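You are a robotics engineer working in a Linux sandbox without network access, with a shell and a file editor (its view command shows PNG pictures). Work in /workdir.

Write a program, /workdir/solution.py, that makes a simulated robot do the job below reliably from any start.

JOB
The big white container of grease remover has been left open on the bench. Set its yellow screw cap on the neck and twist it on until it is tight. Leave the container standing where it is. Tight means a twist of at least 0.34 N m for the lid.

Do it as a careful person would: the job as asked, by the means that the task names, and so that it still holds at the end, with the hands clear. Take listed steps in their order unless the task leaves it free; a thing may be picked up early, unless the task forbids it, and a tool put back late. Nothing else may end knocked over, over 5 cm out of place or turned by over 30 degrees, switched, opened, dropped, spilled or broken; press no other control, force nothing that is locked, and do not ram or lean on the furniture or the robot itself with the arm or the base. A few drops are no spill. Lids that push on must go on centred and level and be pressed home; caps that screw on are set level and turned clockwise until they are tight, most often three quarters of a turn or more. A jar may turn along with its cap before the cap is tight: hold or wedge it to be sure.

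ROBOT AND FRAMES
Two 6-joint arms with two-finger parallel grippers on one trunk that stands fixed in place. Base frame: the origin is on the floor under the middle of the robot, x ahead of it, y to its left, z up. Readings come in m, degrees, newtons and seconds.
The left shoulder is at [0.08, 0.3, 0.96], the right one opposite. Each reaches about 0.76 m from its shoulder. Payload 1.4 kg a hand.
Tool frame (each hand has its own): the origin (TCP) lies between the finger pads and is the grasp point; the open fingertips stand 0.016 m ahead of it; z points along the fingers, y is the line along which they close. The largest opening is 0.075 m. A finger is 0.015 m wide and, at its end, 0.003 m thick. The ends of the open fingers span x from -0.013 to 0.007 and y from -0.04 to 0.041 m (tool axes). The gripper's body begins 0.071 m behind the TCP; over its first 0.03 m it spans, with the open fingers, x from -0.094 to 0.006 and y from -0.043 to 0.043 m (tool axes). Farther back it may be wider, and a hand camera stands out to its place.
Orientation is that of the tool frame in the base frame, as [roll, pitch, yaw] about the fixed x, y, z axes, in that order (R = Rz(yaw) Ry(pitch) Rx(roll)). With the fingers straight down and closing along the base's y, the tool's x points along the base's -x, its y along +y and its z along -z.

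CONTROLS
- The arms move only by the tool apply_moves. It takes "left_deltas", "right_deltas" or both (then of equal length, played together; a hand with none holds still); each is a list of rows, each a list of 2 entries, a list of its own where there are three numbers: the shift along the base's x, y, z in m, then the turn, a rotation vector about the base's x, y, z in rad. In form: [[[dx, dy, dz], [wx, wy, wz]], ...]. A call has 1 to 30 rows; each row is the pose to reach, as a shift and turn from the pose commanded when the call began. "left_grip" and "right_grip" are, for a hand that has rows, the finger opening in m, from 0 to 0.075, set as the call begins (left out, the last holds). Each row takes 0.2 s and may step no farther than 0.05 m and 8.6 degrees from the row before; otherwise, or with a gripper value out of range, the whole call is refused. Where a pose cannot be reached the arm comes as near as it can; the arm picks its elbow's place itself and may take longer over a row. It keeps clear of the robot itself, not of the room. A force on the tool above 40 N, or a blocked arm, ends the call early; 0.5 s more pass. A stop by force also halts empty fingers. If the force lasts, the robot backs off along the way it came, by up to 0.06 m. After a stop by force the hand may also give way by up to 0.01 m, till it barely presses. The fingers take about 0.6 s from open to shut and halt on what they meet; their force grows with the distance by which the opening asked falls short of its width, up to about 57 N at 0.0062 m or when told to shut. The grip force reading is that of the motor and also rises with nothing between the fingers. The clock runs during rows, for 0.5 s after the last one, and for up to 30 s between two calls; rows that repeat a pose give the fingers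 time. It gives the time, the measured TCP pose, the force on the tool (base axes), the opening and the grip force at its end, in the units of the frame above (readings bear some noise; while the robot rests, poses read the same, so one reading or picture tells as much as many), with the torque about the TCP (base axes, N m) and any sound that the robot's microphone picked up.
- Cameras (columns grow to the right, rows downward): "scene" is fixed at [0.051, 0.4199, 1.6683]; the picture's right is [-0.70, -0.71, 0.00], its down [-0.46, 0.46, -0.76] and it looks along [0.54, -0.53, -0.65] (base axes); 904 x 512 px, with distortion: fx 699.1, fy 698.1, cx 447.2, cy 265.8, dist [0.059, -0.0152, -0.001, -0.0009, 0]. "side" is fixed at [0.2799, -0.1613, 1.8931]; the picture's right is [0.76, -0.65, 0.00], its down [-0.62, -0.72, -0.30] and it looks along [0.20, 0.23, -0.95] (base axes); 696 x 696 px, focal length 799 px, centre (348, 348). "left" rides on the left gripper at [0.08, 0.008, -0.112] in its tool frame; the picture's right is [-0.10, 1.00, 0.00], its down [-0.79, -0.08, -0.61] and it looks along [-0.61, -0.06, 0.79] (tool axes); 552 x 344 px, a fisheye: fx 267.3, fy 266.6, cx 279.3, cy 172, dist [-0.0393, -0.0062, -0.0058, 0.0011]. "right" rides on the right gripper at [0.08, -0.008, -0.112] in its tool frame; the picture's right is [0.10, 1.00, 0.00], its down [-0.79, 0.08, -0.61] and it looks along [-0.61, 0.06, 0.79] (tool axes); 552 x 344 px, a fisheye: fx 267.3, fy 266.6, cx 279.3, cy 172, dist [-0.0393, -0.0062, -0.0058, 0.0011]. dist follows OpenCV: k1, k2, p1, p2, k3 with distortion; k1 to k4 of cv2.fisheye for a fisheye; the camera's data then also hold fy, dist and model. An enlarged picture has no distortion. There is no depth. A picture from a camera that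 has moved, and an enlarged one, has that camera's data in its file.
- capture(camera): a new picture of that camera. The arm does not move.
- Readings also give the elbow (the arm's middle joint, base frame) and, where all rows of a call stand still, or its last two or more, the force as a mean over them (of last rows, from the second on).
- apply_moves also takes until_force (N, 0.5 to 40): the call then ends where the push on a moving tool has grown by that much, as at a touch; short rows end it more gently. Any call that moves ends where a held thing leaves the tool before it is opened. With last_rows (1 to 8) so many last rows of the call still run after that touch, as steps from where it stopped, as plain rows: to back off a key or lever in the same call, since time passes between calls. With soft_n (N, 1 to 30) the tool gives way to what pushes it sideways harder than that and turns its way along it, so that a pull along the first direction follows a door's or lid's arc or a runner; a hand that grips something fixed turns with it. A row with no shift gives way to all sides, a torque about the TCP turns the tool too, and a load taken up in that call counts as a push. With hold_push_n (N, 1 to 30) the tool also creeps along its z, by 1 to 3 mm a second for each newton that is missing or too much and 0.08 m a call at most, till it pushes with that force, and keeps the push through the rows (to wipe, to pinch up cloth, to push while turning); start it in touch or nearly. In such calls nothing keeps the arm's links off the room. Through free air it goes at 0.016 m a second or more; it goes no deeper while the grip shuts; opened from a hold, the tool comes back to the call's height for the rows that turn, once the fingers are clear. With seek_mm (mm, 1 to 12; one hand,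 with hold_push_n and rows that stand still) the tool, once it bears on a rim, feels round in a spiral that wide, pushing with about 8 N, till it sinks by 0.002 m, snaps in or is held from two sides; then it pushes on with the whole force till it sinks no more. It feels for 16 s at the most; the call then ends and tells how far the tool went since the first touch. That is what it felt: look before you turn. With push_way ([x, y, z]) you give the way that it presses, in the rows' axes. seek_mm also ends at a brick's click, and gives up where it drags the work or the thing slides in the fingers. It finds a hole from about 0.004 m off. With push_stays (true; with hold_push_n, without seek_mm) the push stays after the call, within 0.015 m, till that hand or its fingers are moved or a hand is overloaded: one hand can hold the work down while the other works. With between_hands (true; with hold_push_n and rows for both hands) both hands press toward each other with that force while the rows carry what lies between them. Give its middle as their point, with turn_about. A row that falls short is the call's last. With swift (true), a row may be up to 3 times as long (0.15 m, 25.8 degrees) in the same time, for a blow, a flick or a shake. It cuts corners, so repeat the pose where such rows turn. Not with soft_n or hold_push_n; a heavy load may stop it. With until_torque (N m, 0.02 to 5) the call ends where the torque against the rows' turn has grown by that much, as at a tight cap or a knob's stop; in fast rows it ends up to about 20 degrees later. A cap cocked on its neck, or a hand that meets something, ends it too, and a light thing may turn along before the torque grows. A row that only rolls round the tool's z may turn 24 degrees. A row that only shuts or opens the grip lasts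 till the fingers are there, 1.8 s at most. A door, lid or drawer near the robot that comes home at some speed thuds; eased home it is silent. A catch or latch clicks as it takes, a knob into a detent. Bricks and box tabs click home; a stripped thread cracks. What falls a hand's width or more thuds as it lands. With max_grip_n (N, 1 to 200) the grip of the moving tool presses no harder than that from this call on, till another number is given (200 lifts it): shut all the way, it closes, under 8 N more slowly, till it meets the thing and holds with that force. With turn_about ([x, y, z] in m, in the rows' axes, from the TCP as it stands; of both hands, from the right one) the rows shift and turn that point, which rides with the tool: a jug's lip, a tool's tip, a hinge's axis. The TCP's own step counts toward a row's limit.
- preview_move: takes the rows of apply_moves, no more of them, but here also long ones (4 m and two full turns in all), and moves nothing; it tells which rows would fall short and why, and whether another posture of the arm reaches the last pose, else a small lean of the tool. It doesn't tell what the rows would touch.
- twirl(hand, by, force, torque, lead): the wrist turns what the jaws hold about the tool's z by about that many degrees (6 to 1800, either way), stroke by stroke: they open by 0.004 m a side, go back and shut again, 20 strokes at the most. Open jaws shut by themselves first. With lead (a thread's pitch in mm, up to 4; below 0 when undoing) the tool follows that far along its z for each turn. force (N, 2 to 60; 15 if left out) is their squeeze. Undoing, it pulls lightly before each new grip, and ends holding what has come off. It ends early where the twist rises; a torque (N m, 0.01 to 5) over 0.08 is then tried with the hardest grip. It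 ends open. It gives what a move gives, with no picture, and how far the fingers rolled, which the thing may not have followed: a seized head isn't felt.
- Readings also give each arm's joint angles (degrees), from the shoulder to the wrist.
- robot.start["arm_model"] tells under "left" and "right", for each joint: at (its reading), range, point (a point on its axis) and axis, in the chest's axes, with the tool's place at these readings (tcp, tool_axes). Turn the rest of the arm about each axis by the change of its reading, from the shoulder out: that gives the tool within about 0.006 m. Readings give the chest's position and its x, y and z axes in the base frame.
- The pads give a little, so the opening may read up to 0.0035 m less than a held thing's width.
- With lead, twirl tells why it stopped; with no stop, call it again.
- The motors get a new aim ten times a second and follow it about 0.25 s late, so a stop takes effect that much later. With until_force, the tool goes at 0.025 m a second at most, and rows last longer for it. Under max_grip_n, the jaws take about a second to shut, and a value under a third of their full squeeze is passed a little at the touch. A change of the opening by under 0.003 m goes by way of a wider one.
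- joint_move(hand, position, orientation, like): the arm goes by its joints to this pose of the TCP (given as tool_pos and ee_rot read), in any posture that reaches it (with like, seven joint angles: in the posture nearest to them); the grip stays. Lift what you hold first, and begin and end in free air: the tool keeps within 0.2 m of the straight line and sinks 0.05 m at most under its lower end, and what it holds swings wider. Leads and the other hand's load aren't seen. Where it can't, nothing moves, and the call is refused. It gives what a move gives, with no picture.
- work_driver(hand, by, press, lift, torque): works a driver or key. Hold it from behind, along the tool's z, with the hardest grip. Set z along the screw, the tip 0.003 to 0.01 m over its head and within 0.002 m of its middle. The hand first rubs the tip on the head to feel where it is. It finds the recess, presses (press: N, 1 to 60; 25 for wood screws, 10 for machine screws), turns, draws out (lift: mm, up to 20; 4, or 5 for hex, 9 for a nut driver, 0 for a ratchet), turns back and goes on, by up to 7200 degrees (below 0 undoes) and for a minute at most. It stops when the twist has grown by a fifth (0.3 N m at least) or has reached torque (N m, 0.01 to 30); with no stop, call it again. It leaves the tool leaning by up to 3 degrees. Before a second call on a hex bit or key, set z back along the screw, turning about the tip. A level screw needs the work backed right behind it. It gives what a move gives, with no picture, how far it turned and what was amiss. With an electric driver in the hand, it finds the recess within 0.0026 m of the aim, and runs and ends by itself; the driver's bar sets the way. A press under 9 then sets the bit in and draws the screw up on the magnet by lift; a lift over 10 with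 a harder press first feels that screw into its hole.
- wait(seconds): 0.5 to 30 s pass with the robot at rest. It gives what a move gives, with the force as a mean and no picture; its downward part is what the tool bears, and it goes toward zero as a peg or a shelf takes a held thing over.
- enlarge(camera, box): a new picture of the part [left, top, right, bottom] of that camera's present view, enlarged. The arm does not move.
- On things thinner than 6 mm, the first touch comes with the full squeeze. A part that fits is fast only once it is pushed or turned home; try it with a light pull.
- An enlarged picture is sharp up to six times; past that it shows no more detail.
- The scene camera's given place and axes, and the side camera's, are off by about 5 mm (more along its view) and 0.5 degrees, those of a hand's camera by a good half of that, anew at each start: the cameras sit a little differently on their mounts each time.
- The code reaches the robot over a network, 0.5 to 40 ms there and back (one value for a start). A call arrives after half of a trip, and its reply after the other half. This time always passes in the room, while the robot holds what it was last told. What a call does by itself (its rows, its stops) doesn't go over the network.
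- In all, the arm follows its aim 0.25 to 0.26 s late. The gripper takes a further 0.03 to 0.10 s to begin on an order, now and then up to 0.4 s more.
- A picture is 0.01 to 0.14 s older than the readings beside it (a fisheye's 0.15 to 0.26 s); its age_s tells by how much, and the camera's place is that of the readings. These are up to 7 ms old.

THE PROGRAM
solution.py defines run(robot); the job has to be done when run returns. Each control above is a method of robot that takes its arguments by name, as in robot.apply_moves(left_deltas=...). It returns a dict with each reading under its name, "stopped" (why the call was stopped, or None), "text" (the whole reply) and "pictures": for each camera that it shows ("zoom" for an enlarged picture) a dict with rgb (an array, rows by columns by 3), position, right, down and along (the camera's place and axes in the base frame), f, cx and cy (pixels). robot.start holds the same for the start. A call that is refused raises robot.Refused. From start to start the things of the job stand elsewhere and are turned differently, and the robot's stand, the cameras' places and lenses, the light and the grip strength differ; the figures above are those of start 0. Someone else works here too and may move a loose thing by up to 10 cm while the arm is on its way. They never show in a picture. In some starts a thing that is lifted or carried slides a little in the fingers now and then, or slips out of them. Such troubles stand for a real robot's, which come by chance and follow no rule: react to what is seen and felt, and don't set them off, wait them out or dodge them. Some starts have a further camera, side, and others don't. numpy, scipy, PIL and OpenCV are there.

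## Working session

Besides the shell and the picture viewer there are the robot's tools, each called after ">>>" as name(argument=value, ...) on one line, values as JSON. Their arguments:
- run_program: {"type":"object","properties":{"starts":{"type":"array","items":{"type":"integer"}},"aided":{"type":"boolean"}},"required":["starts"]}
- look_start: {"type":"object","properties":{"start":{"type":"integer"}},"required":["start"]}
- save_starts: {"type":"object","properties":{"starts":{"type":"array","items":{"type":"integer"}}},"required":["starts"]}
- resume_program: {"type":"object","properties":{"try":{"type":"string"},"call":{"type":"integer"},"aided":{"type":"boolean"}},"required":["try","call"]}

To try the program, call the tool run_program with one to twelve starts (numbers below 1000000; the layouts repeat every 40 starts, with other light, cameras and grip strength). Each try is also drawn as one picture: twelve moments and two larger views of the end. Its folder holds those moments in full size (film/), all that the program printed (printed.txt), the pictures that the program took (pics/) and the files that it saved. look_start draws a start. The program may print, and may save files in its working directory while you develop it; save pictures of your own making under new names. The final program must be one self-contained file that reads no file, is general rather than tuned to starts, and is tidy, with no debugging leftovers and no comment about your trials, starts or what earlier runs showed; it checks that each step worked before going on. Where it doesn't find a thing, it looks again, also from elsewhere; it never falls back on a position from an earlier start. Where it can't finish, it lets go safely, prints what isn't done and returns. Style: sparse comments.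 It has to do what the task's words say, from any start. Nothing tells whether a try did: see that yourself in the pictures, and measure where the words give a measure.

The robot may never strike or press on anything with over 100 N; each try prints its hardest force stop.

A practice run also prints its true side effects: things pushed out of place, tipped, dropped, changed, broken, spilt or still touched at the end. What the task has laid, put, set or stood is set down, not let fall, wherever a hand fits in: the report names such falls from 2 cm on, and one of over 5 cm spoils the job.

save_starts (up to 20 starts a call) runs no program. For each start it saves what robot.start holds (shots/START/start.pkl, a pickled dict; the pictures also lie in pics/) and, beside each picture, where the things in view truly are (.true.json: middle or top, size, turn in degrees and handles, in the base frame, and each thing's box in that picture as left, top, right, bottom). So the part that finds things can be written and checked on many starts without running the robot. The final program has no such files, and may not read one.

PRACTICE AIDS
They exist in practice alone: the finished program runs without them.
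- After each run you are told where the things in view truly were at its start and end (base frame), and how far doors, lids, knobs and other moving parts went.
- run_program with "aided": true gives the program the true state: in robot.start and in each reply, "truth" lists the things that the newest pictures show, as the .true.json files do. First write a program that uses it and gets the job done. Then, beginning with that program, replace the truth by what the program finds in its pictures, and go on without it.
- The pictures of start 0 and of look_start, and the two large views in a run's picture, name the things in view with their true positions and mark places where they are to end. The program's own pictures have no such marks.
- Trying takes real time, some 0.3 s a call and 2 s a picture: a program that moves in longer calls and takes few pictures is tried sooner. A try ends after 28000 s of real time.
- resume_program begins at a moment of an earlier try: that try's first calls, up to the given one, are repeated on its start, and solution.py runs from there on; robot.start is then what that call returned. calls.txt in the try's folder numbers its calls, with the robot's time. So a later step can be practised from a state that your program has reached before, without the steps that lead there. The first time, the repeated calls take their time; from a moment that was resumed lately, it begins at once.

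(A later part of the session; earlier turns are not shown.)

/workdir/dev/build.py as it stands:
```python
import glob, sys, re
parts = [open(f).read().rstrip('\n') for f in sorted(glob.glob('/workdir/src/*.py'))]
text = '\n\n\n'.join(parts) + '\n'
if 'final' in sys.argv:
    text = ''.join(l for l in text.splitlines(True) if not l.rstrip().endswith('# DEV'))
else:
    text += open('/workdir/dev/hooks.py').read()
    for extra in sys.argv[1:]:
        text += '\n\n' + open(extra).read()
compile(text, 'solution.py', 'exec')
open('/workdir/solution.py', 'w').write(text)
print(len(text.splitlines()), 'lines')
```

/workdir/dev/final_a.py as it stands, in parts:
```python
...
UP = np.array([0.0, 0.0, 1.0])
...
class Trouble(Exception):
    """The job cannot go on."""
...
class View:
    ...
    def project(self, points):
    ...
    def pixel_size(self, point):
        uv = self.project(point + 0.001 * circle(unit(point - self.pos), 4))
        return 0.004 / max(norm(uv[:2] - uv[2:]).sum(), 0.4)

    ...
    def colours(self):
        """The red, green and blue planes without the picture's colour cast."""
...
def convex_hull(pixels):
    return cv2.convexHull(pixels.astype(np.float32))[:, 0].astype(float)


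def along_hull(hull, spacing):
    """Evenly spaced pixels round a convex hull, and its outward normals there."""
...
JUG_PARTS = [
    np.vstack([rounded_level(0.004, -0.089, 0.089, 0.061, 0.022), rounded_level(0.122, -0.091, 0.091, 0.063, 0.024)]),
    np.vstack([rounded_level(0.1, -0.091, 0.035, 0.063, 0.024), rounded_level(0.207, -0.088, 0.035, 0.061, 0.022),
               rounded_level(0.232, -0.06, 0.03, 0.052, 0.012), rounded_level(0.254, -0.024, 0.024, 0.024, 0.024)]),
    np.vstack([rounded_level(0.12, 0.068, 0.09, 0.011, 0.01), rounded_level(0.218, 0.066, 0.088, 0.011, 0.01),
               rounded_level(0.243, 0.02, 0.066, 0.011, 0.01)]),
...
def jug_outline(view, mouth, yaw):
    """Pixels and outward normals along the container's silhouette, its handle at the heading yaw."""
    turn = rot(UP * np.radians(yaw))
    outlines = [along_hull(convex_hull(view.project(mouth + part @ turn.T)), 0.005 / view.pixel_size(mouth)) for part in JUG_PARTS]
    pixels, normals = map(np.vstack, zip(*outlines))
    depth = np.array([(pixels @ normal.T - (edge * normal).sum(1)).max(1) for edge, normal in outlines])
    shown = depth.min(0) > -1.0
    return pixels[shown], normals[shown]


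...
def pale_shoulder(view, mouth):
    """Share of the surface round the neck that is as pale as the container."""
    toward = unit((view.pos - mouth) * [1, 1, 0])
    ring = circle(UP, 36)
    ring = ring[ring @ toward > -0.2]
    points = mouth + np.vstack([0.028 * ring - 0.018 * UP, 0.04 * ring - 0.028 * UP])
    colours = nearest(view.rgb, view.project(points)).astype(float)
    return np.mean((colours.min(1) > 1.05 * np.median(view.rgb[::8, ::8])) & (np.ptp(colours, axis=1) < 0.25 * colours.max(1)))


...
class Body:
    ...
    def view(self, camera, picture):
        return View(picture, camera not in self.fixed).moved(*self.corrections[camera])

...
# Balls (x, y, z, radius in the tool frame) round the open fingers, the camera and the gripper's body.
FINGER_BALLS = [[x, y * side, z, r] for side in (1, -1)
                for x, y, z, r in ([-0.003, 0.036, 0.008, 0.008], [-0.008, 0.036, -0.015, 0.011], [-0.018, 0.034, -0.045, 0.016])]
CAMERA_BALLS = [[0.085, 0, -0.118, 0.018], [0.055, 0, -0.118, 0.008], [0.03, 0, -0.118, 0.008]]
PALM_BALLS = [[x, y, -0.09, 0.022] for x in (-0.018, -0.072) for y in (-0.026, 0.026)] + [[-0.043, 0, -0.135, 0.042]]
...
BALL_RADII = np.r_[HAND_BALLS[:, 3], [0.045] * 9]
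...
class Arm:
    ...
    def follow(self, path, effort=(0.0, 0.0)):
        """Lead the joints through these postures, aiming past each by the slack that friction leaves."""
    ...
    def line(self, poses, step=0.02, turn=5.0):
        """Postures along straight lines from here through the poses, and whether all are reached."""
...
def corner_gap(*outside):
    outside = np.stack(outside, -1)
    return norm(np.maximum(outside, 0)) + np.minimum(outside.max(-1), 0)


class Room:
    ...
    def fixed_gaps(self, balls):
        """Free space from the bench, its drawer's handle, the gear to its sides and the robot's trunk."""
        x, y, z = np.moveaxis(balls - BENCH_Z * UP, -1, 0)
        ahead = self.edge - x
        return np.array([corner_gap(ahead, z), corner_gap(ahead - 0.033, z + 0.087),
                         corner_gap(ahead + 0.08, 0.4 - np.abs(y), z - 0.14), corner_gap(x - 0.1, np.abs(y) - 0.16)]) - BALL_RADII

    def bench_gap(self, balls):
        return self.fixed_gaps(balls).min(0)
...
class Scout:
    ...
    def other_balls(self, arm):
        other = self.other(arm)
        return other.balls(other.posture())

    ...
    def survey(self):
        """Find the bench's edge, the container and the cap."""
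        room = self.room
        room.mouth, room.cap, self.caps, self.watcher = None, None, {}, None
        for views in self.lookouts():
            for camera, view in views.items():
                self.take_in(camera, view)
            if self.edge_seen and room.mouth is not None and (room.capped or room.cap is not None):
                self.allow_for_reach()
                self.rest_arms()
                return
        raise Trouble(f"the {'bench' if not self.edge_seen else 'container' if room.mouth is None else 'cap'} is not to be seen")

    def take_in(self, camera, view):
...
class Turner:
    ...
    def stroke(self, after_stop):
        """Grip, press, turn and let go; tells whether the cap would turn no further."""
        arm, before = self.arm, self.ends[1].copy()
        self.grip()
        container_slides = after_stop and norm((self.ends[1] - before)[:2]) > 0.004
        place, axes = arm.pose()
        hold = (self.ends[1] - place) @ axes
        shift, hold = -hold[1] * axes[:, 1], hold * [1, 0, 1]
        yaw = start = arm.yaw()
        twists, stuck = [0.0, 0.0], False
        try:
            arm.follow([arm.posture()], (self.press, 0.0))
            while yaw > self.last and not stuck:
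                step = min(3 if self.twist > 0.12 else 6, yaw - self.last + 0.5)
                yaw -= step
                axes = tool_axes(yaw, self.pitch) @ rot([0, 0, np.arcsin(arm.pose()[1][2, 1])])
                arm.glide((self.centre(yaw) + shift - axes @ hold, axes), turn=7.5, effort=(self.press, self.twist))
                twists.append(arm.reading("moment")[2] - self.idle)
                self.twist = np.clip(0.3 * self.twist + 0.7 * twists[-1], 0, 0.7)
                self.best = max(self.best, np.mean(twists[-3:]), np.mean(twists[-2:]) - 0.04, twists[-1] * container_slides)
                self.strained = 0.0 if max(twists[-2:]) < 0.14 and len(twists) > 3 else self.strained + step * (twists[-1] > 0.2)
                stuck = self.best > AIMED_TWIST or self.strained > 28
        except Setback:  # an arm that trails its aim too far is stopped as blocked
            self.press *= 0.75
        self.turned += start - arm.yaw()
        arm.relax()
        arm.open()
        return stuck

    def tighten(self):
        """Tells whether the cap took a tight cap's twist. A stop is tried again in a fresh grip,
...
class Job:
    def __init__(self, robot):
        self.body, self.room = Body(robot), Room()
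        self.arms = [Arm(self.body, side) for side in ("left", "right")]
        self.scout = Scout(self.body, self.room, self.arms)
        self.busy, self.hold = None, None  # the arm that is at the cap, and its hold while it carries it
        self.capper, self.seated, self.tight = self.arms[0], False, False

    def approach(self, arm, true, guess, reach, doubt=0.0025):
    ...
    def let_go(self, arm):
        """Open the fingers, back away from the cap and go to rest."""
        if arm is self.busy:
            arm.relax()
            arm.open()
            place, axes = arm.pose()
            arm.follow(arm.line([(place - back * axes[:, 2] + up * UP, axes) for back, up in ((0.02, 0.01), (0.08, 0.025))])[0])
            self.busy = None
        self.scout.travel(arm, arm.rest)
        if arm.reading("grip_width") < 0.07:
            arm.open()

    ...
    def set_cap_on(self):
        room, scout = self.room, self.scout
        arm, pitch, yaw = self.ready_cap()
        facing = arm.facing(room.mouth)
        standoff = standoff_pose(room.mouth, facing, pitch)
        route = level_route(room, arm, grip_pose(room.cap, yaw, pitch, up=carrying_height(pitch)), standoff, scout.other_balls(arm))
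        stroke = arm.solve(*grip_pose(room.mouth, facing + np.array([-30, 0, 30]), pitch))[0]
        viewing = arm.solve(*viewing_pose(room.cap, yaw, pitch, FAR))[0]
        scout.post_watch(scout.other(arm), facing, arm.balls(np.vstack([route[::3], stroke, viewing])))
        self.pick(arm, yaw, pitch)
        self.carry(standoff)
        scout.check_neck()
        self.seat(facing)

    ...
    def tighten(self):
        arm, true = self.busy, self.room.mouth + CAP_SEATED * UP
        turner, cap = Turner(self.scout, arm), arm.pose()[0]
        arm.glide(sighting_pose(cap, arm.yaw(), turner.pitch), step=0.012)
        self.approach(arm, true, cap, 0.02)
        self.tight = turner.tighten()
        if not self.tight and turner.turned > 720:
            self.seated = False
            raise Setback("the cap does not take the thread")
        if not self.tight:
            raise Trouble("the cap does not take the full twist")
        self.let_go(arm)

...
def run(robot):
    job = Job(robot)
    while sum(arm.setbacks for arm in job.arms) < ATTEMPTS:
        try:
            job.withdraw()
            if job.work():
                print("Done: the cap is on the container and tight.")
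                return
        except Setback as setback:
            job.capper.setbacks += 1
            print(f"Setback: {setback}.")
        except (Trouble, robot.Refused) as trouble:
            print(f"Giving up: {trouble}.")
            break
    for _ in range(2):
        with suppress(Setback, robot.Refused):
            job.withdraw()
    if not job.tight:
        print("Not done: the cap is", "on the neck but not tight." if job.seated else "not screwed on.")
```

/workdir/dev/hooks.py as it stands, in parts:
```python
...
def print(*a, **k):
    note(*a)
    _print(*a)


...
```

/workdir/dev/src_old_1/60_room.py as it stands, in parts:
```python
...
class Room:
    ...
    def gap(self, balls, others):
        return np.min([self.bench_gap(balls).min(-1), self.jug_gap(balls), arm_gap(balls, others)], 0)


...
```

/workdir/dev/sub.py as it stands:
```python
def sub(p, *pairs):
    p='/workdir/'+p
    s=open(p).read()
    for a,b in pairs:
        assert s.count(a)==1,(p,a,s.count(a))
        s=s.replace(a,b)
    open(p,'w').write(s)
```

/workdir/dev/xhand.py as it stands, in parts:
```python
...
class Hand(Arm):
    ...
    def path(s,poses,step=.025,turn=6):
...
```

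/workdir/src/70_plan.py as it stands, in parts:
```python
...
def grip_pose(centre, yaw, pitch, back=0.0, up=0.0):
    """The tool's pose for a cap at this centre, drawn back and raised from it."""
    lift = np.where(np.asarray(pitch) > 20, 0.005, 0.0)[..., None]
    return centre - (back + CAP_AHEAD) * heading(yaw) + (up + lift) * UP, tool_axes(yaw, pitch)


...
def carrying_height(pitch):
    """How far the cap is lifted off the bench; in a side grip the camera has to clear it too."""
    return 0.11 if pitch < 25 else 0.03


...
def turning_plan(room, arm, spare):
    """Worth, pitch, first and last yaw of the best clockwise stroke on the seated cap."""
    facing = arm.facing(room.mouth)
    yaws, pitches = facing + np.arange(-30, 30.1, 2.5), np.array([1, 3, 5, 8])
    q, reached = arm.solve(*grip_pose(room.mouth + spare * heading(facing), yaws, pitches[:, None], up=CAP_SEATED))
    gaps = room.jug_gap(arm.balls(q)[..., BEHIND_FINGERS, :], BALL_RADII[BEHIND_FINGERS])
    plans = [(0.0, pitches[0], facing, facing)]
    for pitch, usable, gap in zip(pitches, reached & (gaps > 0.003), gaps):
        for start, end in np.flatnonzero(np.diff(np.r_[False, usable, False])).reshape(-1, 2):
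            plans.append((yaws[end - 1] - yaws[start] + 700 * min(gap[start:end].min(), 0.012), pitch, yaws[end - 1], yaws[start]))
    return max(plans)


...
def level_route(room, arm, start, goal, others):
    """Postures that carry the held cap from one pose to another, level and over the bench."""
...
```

View /workdir/dev/v.png

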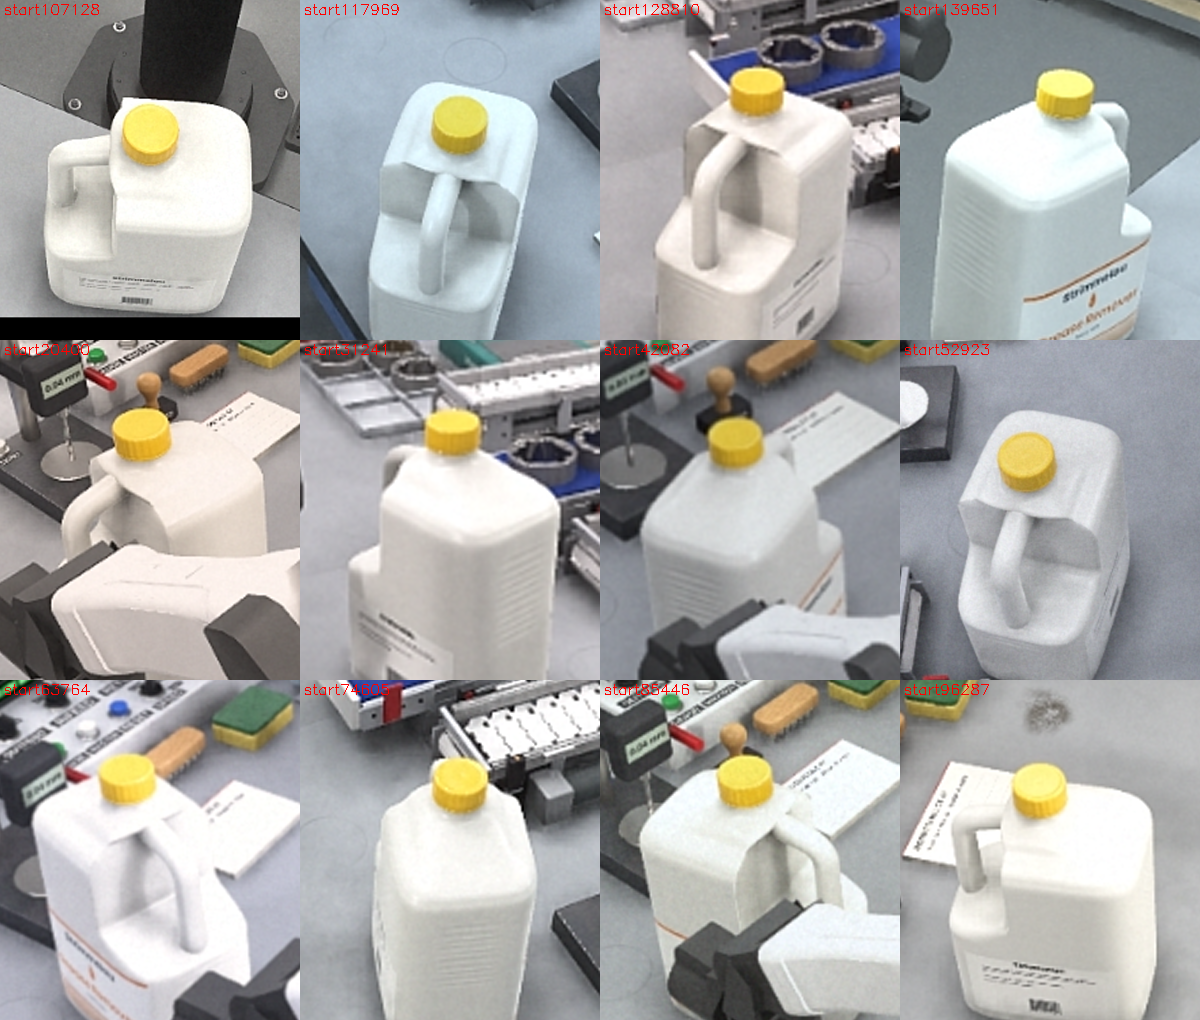

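```bash
cd /workdir && python - <<'E'
import sys; sys.path.insert(0,'dev')
from sub import sub
sub('src/35_jug.py',
('''    outlines = [along_hull(convex_hull(view.project(mouth + part @ turn.T)), 0.005 / view.pixel_size(mouth)) for part in JUG_PARTS]
''','''    spacing = 0.005 / view.pixel_size(mouth)
    outlines = [along_hull(convex_hull(view.project(mouth + part @ turn.T)), spacing) for part in JUG_PARTS]
'''),
('''    return np.mean((colours.min(1) > 1.05 * np.median(view.rgb[::8, ::8])) & (np.ptp(colours, axis=1) < 0.25 * colours.max(1)))
''','''    bright = colours.min(1) > 1.05 * np.median(view.rgb[::8, ::8])
    return np.mean(bright & (np.ptp(colours, axis=1) < 0.25 * colours.max(1)))
'''))
sub('src/50_arm.py',
('''FINGER_BALLS = [[x, y * side, z, r] for side in (1, -1)
                for x, y, z, r in ([-0.003, 0.036, 0.008, 0.008], [-0.008, 0.036, -0.015, 0.011], [-0.018, 0.034, -0.045, 0.016])]
''','''FINGER_BALLS = [[x, y * side, z, r] for side in (1, -1) for x, y, z, r in
                ([-0.003, 0.036, 0.008, 0.008], [-0.008, 0.036, -0.015, 0.011], [-0.018, 0.034, -0.045, 0.016])]
'''))
sub('src/60_room.py',
('''                         corner_gap(ahead + 0.08, 0.4 - np.abs(y), z - 0.14), corner_gap(x - 0.1, np.abs(y) - 0.16)]) - BALL_RADII
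''','''                         corner_gap(ahead + 0.08, 0.4 - np.abs(y), z - 0.14),
                         corner_gap(x - 0.1, np.abs(y) - 0.16)]) - BALL_RADII
'''))
sub('src/70_plan.py',
('''            plans.append((yaws[end - 1] - yaws[start] + 700 * min(gap[start:end].min(), 0.012), pitch, yaws[end - 1], yaws[start]))
''','''            worth = yaws[end - 1] - yaws[start] + 700 * min(gap[start:end].min(), 0.012)
            plans.append((worth, pitch, yaws[end - 1], yaws[start]))
'''))
sub('src/75_scout.py',
('''        raise Trouble(f"the {'bench' if not self.edge_seen else 'container' if room.mouth is None else 'cap'} is not to be seen")
''','''        missing = "bench" if not self.edge_seen else "container" if room.mouth is None else "cap"
        raise Trouble(f"the {missing} is not to be seen")
'''))
sub('src/78_turn.py',
('''                self.strained = 0.0 if max(twists[-2:]) < 0.14 and len(twists) > 3 else self.strained + step * (twists[-1] > 0.2)
''','''                runs_free = max(twists[-2:]) < 0.14 and len(twists) > 3
                self.strained = 0.0 if runs_free else self.strained + step * (twists[-1] > 0.2)
'''))
sub('src/80_job.py',
('''        self.capper, self.seated, self.tight = self.arms[0], False, False
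''','''        self.capper, self.seated, self.tight, self.twist = self.arms[0], False, False, 0.0
'''),
('''            arm.follow(arm.line([(place - back * axes[:, 2] + up * UP, axes) for back, up in ((0.02, 0.01), (0.08, 0.025))])[0])
''','''            away = [(place - back * axes[:, 2] + up * UP, axes) for back, up in ((0.02, 0.01), (0.08, 0.025))]
            arm.follow(arm.line(away)[0])
'''),
('''        route = level_route(room, arm, grip_pose(room.cap, yaw, pitch, up=carrying_height(pitch)), standoff, scout.other_balls(arm))
''','''        lifted = grip_pose(room.cap, yaw, pitch, up=carrying_height(pitch))
        route = level_route(room, arm, lifted, standoff, scout.other_balls(arm))
'''),
('''        self.tight = turner.tighten()
''','''        self.tight, self.twist = turner.tighten(), turner.best
'''),
('''                print("Done: the cap is on the container and tight.")
''','''                print(f"Done: the cap is on the container, tightened to about {job.twist:.2f} N m.")
'''))
E
python dev/build.py final; cp solution.py dev/final_b.py; diff dev/final_a.py solution.py | grep -c '^>'; python -c "
print([150000+1040*k+k+12+ (0) for k in range(0)])
import random; random.seed(5)
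print([40*random.randrange(3800,24000)+k for k in range(40)])"
```

```text
1622 lines
21
[]
[486800, 621921, 846722, 190003, 762284, 478405, 219966, 357567, 300368, 639289, 766810, 475171, 651052, 864693, 285654, 904255, 478816, 169177, 436058, 686979, 518340, 390661, 662462, 361183, 246304, 333905, 735066, 318067, 325348, 154349, 158990, 426551, 434432, 369393, 370234, 531195, 563116, 412717, 858798, 420439]
```

>>> run_program(starts=[651052,864693,285654,904255,478816,169177,436058,686979,518340,390661,662462,361183])

```text
start 651052: the program ran to its end; ended at 286 s after 241 calls; force stops 0; side effects: none; picture: runs/046_start651052/film.png
truly, at the start (base frame, m): grease remover container middle [0.656, -0.075, 0.941], turned -169.0 degrees; lid middle [0.68, -0.283, 0.811], turned -90.0 degrees; tool drawer middle [0.753, -0.13, 0.687], slid to 0.0 (shut 0.0, open 0.36)
truly, at the end (base frame, m): grease remover container middle [0.656, -0.074, 0.941], turned -171.0 degrees; lid middle [0.656, -0.074, 1.076], turned 27.0 degrees; tool drawer middle [0.753, -0.13, 0.687], slid to 0.0 (shut 0.0, open 0.36)
truly, parts that move: tool drawer slides from 0 (shut) to 360 (open) mm: 0 at the start, 0 to 0 on the way, 0 at the end; air valve turns from 0 (shut) to 90 (open) degrees: 0 at the start, 0 to 0 on the way, 0 at the end; height gauge lever turns from 0 (shut) to 60 (open) degrees: -0 at the start, -0 to -0 on the way, -0 at the end; belt speed dial turns from 0 (shut) to 120 (open) degrees: 60 at the start, 60 to 60 on the way, 60 at the end; reset button slides from 0 (shut) to 4 (open) mm: -0 at the start, -0 to -0 on the way, -0 at the end; gauge platen slides from 0 (shut) to 55 (open) mm: -0 at the start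, -0 to -0 on the way, -0 at the end
Done: the cap is on the container, tightened to about 0.46 N m.

start 864693: the program ran to its end; ended at 303 s after 263 calls; force stops 0; side effects: none; picture: runs/046_start864693/film.png
truly, at the start (base frame, m): grease remover container middle [0.59, 0.006, 0.941], turned -79.0 degrees; lid middle [0.63, -0.201, 0.811], turned -90.0 degrees; tool drawer middle [0.703, -0.13, 0.687], slid to 0.0 (shut 0.0, open 0.36)
truly, at the end (base frame, m): grease remover container middle [0.589, 0.008, 0.941], turned -85.0 degrees; lid middle [0.589, 0.008, 1.076], turned 21.0 degrees; tool drawer middle [0.703, -0.13, 0.687], slid to 0.0 (shut 0.0, open 0.36)
truly, parts that move: tool drawer slides from 0 (shut) to 360 (open) mm: 0 at the start, 0 to 0 on the way, 0 at the end; air valve turns from 0 (shut) to 90 (open) degrees: 0 at the start, 0 to 0 on the way, 0 at the end; height gauge lever turns from 0 (shut) to 60 (open) degrees: -0 at the start, -0 to -0 on the way, -0 at the end; gauge platen slides from 0 (shut) to 55 (open) mm: -0 at the start, -0 to -0 on the way, -0 at the end
Done: the cap is on the container, tightened to about 0.46 N m.

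start 285654: the program ran to its end; ended at 264 s after 221 calls; force stops 0; side effects: none; picture: runs/046_start285654/film.png
truly, at the start (base frame, m): grease remover container middle [0.611, 0.083, 0.941], turned -128.0 degrees; lid middle [0.54, -0.09, 0.811], turned -90.0 degrees; tool drawer middle [0.653, -0.13, 0.687], slid to 0.0 (shut 0.0, open 0.36)
truly, at the end (base frame, m): grease remover container middle [0.61, 0.082, 0.941], turned -131.0 degrees; lid middle [0.61, 0.082, 1.076], turned -1.0 degrees; tool drawer middle [0.653, -0.13, 0.687], slid to 0.0 (shut 0.0, open 0.36)
truly, parts that move: tool drawer slides from 0 (shut) to 360 (open) mm: 0 at the start, 0 to 0 on the way, 0 at the end; height gauge lever turns from 0 (shut) to 60 (open) degrees: -0 at the start, -0 to -0 on the way, -0 at the end; gauge platen slides from 0 (shut) to 55 (open) mm: -0 at the start, -0 to -0 on the way, -0 at the end
Done: the cap is on the container, tightened to about 0.47 N m.

start 904255: the program ran to its end; ended at 321 s after 273 calls; force stops 0; side effects: none; picture: runs/046_start904255/film.png
truly, at the start (base frame, m): grease remover container middle [0.68, 0.02, 0.941], turned 103.0 degrees; lid middle [0.63, -0.146, 0.811], turned -90.0 degrees; tool drawer middle [0.703, -0.13, 0.687], slid to 0.0 (shut 0.0, open 0.36)
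truly, at the end (base frame, m): grease remover container middle [0.68, 0.02, 0.941], turned 96.0 degrees; tool drawer middle [0.703, -0.13, 0.687], slid to 0.0 (shut 0.0, open 0.36); lid middle [0.68, 0.02, 1.076], turned -29.0 degrees
truly, parts that move: tool drawer slides from 0 (shut) to 360 (open) mm: 0 at the start, 0 to 0 on the way, 0 at the end; height gauge lever turns from 0 (shut) to 60 (open) degrees: -0 at the start, -0 to -0 on the way, -0 at the end; air valve turns from 0 (shut) to 90 (open) degrees: 0 at the start, 0 to 0 on the way, 0 at the end; gauge platen slides from 0 (shut) to 55 (open) mm: -0 at the start, -0 to -0 on the way, -0 at the end; mastering button slides from 0 (shut) to 4 (open) mm: -0 at the start, -0 to -0 on the way, -0 at the end; gauge start button slides from 0 (shut) to 4 (open) mm: -0 at the start, -0 to -0 on the way, -0 at the end; reset button slides from 0 (shut) to 4 (open) mm: -0 at the start, -0 to -0 on the way, -0 at the end; height gauge zero button slides from 0 (shut) to 4 (open) mm: -0 at the start, -0 to -0 on the way, -0 at the end
Done: the cap is on the container, tightened to about 0.52 N m.

start 478816: the program ran to its end; ended at 304 s after 256 calls; force stops 0; side effects: none; picture: runs/046_start478816/film.png
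truly, at the start (base frame, m): grease remover container middle [0.649, 0.123, 0.941], turned -17.0 degrees; lid middle [0.665, -0.09, 0.811], turned -90.0 degrees; tool drawer middle [0.703, -0.13, 0.687], slid to 0.0 (shut 0.0, open 0.36)
truly, at the end (base frame, m): grease remover container middle [0.648, 0.123, 0.941], turned -33.0 degrees; lid middle [0.648, 0.123, 1.076], turned 3.0 degrees; tool drawer middle [0.703, -0.13, 0.687], slid to 0.0 (shut 0.0, open 0.36)
truly, parts that move: tool drawer slides from 0 (shut) to 360 (open) mm: 0 at the start, 0 to 0 on the way, 0 at the end; height gauge lever turns from 0 (shut) to 60 (open) degrees: -0 at the start, -0 to -0 on the way, -0 at the end; gauge platen slides from 0 (shut) to 55 (open) mm: -0 at the start, -0 to -0 on the way, -0 at the end; air valve turns from 0 (shut) to 90 (open) degrees: 0 at the start, 0 to 0 on the way, 0 at the end; gauge start button slides from 0 (shut) to 4 (open) mm: -0 at the start, -0 to -0 on the way, -0 at the end; mastering button slides from 0 (shut) to 4 (open) mm: -0 at the start, -0 to -0 on the way, -0 at the end; reset button slides from 0 (shut) to 4 (open) mm: -0 at the start, -0 to -0 on the way, -0 at the end; belt speed dial turns from 0 (shut) to 120 (open) degrees: 60 at the start, 60 to 60 on the way, 60 at the end
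Done: the cap is on the container, tightened to about 0.46 N m.

start 169177: the program ran to its end; ended at 289 s after 242 calls; force stops 0; side effects: none; picture: runs/046_start169177/film.png
truly, at the start (base frame, m): grease remover container middle [0.631, -0.032, 0.941], turned -46.0 degrees; lid middle [0.63, -0.188, 0.811], turned -90.0 degrees; tool drawer middle [0.703, -0.13, 0.687], slid to 0.0 (shut 0.0, open 0.36)
truly, at the end (base frame, m): grease remover container middle [0.63, -0.03, 0.941], turned -53.0 degrees; tool drawer middle [0.703, -0.13, 0.687], slid to 0.0 (shut 0.0, open 0.36); lid middle [0.63, -0.03, 1.076], turned -37.0 degrees
truly, parts that move: tool drawer slides from 0 (shut) to 360 (open) mm: 0 at the start, 0 to 0 on the way, 0 at the end; air valve turns from 0 (shut) to 90 (open) degrees: 0 at the start, 0 to 0 on the way, 0 at the end; height gauge lever turns from 0 (shut) to 60 (open) degrees: -0 at the start, -0 to -0 on the way, -0 at the end; gauge platen slides from 0 (shut) to 55 (open) mm: -0 at the start, -0 to -0 on the way, -0 at the end; reset button slides from 0 (shut) to 4 (open) mm: -0 at the start, -0 to -0 on the way, -0 at the end; mastering button slides from 0 (shut) to 4 (open) mm: -0 at the start, -0 to -0 on the way, -0 at the end
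Done: the cap is on the container, tightened to about 0.48 N m.

start 436058: the program ran to its end; ended at 322 s after 266 calls; force stops 0; side effects: none; picture: runs/046_start436058/film.png
truly, at the start (base frame, m): grease remover container middle [0.751, 0.104, 0.941], turned -103.0 degrees; lid middle [0.665, -0.09, 0.811], turned -90.0 degrees; tool drawer middle [0.703, -0.13, 0.687], slid to 0.0 (shut 0.0, open 0.36)
truly, at the end (base frame, m): grease remover container middle [0.75, 0.103, 0.941], turned -110.0 degrees; tool drawer middle [0.703, -0.13, 0.687], slid to 0.0 (shut 0.0, open 0.36); lid middle [0.75, 0.103, 1.076], turned 1.0 degrees
truly, parts that move: tool drawer slides from 0 (shut) to 360 (open) mm: 0 at the start, 0 to 0 on the way, 0 at the end; height gauge lever turns from 0 (shut) to 60 (open) degrees: -0 at the start, -0 to -0 on the way, -0 at the end; gauge platen slides from 0 (shut) to 55 (open) mm: -0 at the start, -0 to -0 on the way, -0 at the end; gauge start button slides from 0 (shut) to 4 (open) mm: -0 at the start, -0 to -0 on the way, -0 at the end; height gauge zero button slides from 0 (shut) to 4 (open) mm: -0 at the start, -0 to -0 on the way, -0 at the end; mastering button slides from 0 (shut) to 4 (open) mm: -0 at the start, -0 to -0 on the way, -0 at the end; air valve turns from 0 (shut) to 90 (open) degrees: 0 at the start, 0 to 0 on the way, 0 at the end; reset button slides from 0 (shut) to 4 (open) mm: -0 at the start, -0 to -0 on the way, -0 at the end
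Done: the cap is on the container, tightened to about 0.52 N m.

start 686979: the program ran to its end; ended at 306 s after 255 calls; force stops 0; side effects: none; picture: runs/046_start686979/film.png
truly, at the start (base frame, m): grease remover container middle [0.69, 0.028, 0.941], turned -167.0 degrees; lid middle [0.68, -0.213, 0.811], turned -90.0 degrees
truly, at the end (base frame, m): grease remover container middle [0.689, 0.027, 0.941], turned -171.0 degrees; lid middle [0.689, 0.027, 1.076], turned 21.0 degrees
truly, parts that move: tool drawer slides from 0 (shut) to 360 (open) mm: 0 at the start, 0 to 0 on the way, 0 at the end; air valve turns from 0 (shut) to 90 (open) degrees: 0 at the start, 0 to 0 on the way, 0 at the end; height gauge lever turns from 0 (shut) to 60 (open) degrees: -0 at the start, -0 to -0 on the way, -0 at the end; belt speed dial turns from 0 (shut) to 120 (open) degrees: 60 at the start, 60 to 60 on the way, 60 at the end; gauge platen slides from 0 (shut) to 55 (open) mm: -0 at the start, -0 to -0 on the way, -0 at the end; reset button slides from 0 (shut) to 4 (open) mm: -0 at the start, -0 to -0 on the way, -0 at the end
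Done: the cap is on the container, tightened to about 0.47 N m.

start 518340: the program ran to its end; ended at 329 s after 283 calls; force stops 0; side effects: none; picture: runs/046_start518340/film.png
truly, at the start (base frame, m): grease remover container middle [0.718, 0.082, 0.941], turned 74.0 degrees; lid middle [0.727, -0.14, 0.811], turned -90.0 degrees; tool drawer middle [0.703, -0.18, 0.687], slid to 0.0 (shut 0.0, open 0.36)
truly, at the end (base frame, m): grease remover container middle [0.727, 0.086, 0.941], turned 52.0 degrees; tool drawer middle [0.703, -0.18, 0.687], slid to 0.0 (shut 0.0, open 0.36); lid middle [0.727, 0.086, 1.076], turned -20.0 degrees
truly, parts that move: tool drawer slides from 0 (shut) to 360 (open) mm: 0 at the start, 0 to 0 on the way, 0 at the end; height gauge lever turns from 0 (shut) to 60 (open) degrees: -0 at the start, -0 to -0 on the way, -0 at the end; gauge platen slides from 0 (shut) to 55 (open) mm: -0 at the start, -0 to -0 on the way, -0 at the end; air valve turns from 0 (shut) to 90 (open) degrees: 0 at the start, 0 to 0 on the way, 0 at the end; gauge start button slides from 0 (shut) to 4 (open) mm: -0 at the start, -0 to -0 on the way, -0 at the end; mastering button slides from 0 (shut) to 4 (open) mm: -0 at the start, -0 to -0 on the way, -0 at the end; reset button slides from 0 (shut) to 4 (open) mm: -0 at the start, -0 to -0 on the way, -0 at the end; belt speed dial turns from 0 (shut) to 120 (open) degrees: 60 at the start, 60 to 60 on the way, 60 at the end
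Done: the cap is on the container, tightened to about 0.48 N m.

start 390661: the program ran to its end; ended at 302 s after 254 calls; force stops 0; side effects: none; picture: runs/046_start390661/film.png
truly, at the start (base frame, m): grease remover container middle [0.649, -0.037, 0.941], turned 42.0 degrees; lid middle [0.63, -0.296, 0.811], turned -90.0 degrees; tool drawer middle [0.703, -0.18, 0.687], slid to 0.0 (shut 0.0, open 0.36)
truly, at the end (base frame, m): grease remover container middle [0.65, -0.034, 0.941], turned 35.0 degrees; tool drawer middle [0.703, -0.18, 0.687], slid to 0.0 (shut 0.0, open 0.36); lid middle [0.65, -0.034, 1.076], turned 26.0 degrees
truly, parts that move: tool drawer slides from 0 (shut) to 360 (open) mm: 0 at the start, 0 to 0 on the way, 0 at the end; air valve turns from 0 (shut) to 90 (open) degrees: 0 at the start, 0 to 0 on the way, 0 at the end; height gauge lever turns from 0 (shut) to 60 (open) degrees: -0 at the start, -0 to -0 on the way, -0 at the end; gauge platen slides from 0 (shut) to 55 (open) mm: -0 at the start, -0 to -0 on the way, -0 at the end; belt speed dial turns from 0 (shut) to 120 (open) degrees: 60 at the start, 60 to 60 on the way, 60 at the end; reset button slides from 0 (shut) to 4 (open) mm: -0 at the start, -0 to -0 on the way, -0 at the end; mastering button slides from 0 (shut) to 4 (open) mm: -0 at the start, -0 to -0 on the way, -0 at the end
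Done: the cap is on the container, tightened to about 0.52 N m.

start 662462: the program ran to its end; ended at 332 s after 273 calls; force stops 0; side effects: none; picture: runs/046_start662462/film.png
truly, at the start (base frame, m): grease remover container middle [0.73, 0.136, 0.941], turned -47.0 degrees; lid middle [0.63, -0.076, 0.811], turned -90.0 degrees; tool drawer middle [0.703, -0.08, 0.687], slid to 0.0 (shut 0.0, open 0.36)
truly, at the end (base frame, m): grease remover container middle [0.732, 0.139, 0.941], turned -53.0 degrees; tool drawer middle [0.703, -0.08, 0.687], slid to 0.0 (shut 0.0, open 0.36); lid middle [0.732, 0.139, 1.076], turned -2.0 degrees
truly, parts that move: tool drawer slides from 0 (shut) to 360 (open) mm: 0 at the start, 0 to 0 on the way, 0 at the end; height gauge lever turns from 0 (shut) to 60 (open) degrees: -0 at the start, -0 to -0 on the way, -0 at the end; gauge platen slides from 0 (shut) to 55 (open) mm: -0 at the start, -0 to -0 on the way, -0 at the end; air valve turns from 0 (shut) to 90 (open) degrees: 0 at the start, 0 to 0 on the way, 0 at the end; mastering button slides from 0 (shut) to 4 (open) mm: -0 at the start, -0 to -0 on the way, -0 at the end; gauge start button slides from 0 (shut) to 4 (open) mm: -0 at the start, -0 to -0 on the way, -0 at the end; reset button slides from 0 (shut) to 4 (open) mm: -0 at the start, -0 to -0 on the way, -0 at the end; belt speed dial turns from 0 (shut) to 120 (open) degrees: 60 at the start, 60 to 60 on the way, 60 at the end
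Done: the cap is on the container, tightened to about 0.46 N m.

start 361183: the program ran to its end; ended at 294 s after 249 calls; force stops 0; side effects: none; picture: runs/046_start361183/film.png
truly, at the start (base frame, m): grease remover container middle [0.722, 0.083, 0.941], turned -3.0 degrees; lid middle [0.728, -0.09, 0.811], turned -90.0 degrees; tool drawer middle [0.703, -0.13, 0.687], slid to 0.0 (shut 0.0, open 0.36)
truly, at the end (base frame, m): grease remover container middle [0.722, 0.084, 0.941], turned -11.0 degrees; tool drawer middle [0.703, -0.13, 0.687], slid to 0.0 (shut 0.0, open 0.36); lid middle [0.722, 0.084, 1.076], turned -8.0 degrees
truly, parts that move: tool drawer slides from 0 (shut) to 360 (open) mm: 0 at the start, 0 to 0 on the way, 0 at the end; height gauge lever turns from 0 (shut) to 60 (open) degrees: -0 at the start, -0 to -0 on the way, -0 at the end; gauge platen slides from 0 (shut) to 55 (open) mm: -0 at the start, -0 to -0 on the way, -0 at the end; air valve turns from 0 (shut) to 90 (open) degrees: 0 at the start, 0 to 0 on the way, 0 at the end; gauge start button slides from 0 (shut) to 4 (open) mm: -0 at the start, -0 to -0 on the way, -0 at the end; mastering button slides from 0 (shut) to 4 (open) mm: -0 at the start, -0 to -0 on the way, -0 at the end; reset button slides from 0 (shut) to 4 (open) mm: -0 at the start, -0 to -0 on the way, -0 at the end; height gauge zero button slides from 0 (shut) to 4 (open) mm: -0 at the start, -0 to -0 on the way, -0 at the end
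Done: the cap is on the container, tightened to about 0.51 N m.
```

```bash
cd /workdir && python dev/build.py
```

```text
1789 lines
```

>>> run_program(starts=[518340,478816], aided=true)

```text
start 518340: the program ran to its end; ended at 318 s after 279 calls; force stops 0; side effects: none; picture: runs/047_start518340/film.png
truly, at the start (base frame, m): grease remover container middle [0.718, 0.082, 0.941], turned 74.0 degrees; lid middle [0.727, -0.14, 0.811], turned -90.0 degrees; tool drawer middle [0.703, -0.18, 0.687], slid to 0.0 (shut 0.0, open 0.36)
truly, at the end (base frame, m): grease remover container middle [0.723, 0.085, 0.941], turned 64.0 degrees; tool drawer middle [0.703, -0.18, 0.687], slid to 0.0 (shut 0.0, open 0.36); lid middle [0.723, 0.085, 1.076], turned -7.0 degrees
truly, parts that move: tool drawer slides from 0 (shut) to 360 (open) mm: 0 at the start, 0 to 0 on the way, 0 at the end; height gauge lever turns from 0 (shut) to 60 (open) degrees: -0 at the start, -0 to -0 on the way, -0 at the end; gauge platen slides from 0 (shut) to 55 (open) mm: -0 at the start, -0 to -0 on the way, -0 at the end; air valve turns from 0 (shut) to 90 (open) degrees: 0 at the start, 0 to 0 on the way, 0 at the end; gauge start button slides from 0 (shut) to 4 (open) mm: -0 at the start, -0 to -0 on the way, -0 at the end; mastering button slides from 0 (shut) to 4 (open) mm: -0 at the start, -0 to -0 on the way, -0 at the end; reset button slides from 0 (shut) to 4 (open) mm: -0 at the start, -0 to -0 on the way, -0 at the end; belt speed dial turns from 0 (shut) to 120 (open) degrees: 60 at the start, 60 to 60 on the way, 60 at the end
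Done: the cap is on the container, tightened to about 0.44 N m.

start 478816: the program ran to its end; ended at 289 s after 250 calls; force stops 0; side effects: none; picture: runs/047_start478816/film.png
truly, at the start (base frame, m): grease remover container middle [0.649, 0.123, 0.941], turned -17.0 degrees; lid middle [0.665, -0.09, 0.811], turned -90.0 degrees; tool drawer middle [0.703, -0.13, 0.687], slid to 0.0 (shut 0.0, open 0.36)
truly, at the end (base frame, m): grease remover container middle [0.647, 0.122, 0.941], turned -22.0 degrees; lid middle [0.647, 0.122, 1.076], turned 15.0 degrees; tool drawer middle [0.703, -0.13, 0.687], slid to 0.0 (shut 0.0, open 0.36)
truly, parts that move: tool drawer slides from 0 (shut) to 360 (open) mm: 0 at the start, 0 to 0 on the way, 0 at the end; height gauge lever turns from 0 (shut) to 60 (open) degrees: -0 at the start, -0 to -0 on the way, -0 at the end; gauge platen slides from 0 (shut) to 55 (open) mm: -0 at the start, -0 to -0 on the way, -0 at the end; air valve turns from 0 (shut) to 90 (open) degrees: 0 at the start, 0 to 0 on the way, 0 at the end; gauge start button slides from 0 (shut) to 4 (open) mm: -0 at the start, -0 to -0 on the way, -0 at the end; mastering button slides from 0 (shut) to 4 (open) mm: -0 at the start, -0 to -0 on the way, -0 at the end; reset button slides from 0 (shut) to 4 (open) mm: -0 at the start, -0 to -0 on the way, -0 at the end; belt speed dial turns from 0 (shut) to 120 (open) degrees: 60 at the start, 60 to 60 on the way, 60 at the end
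Done: the cap is on the container, tightened to about 0.45 N m.
```

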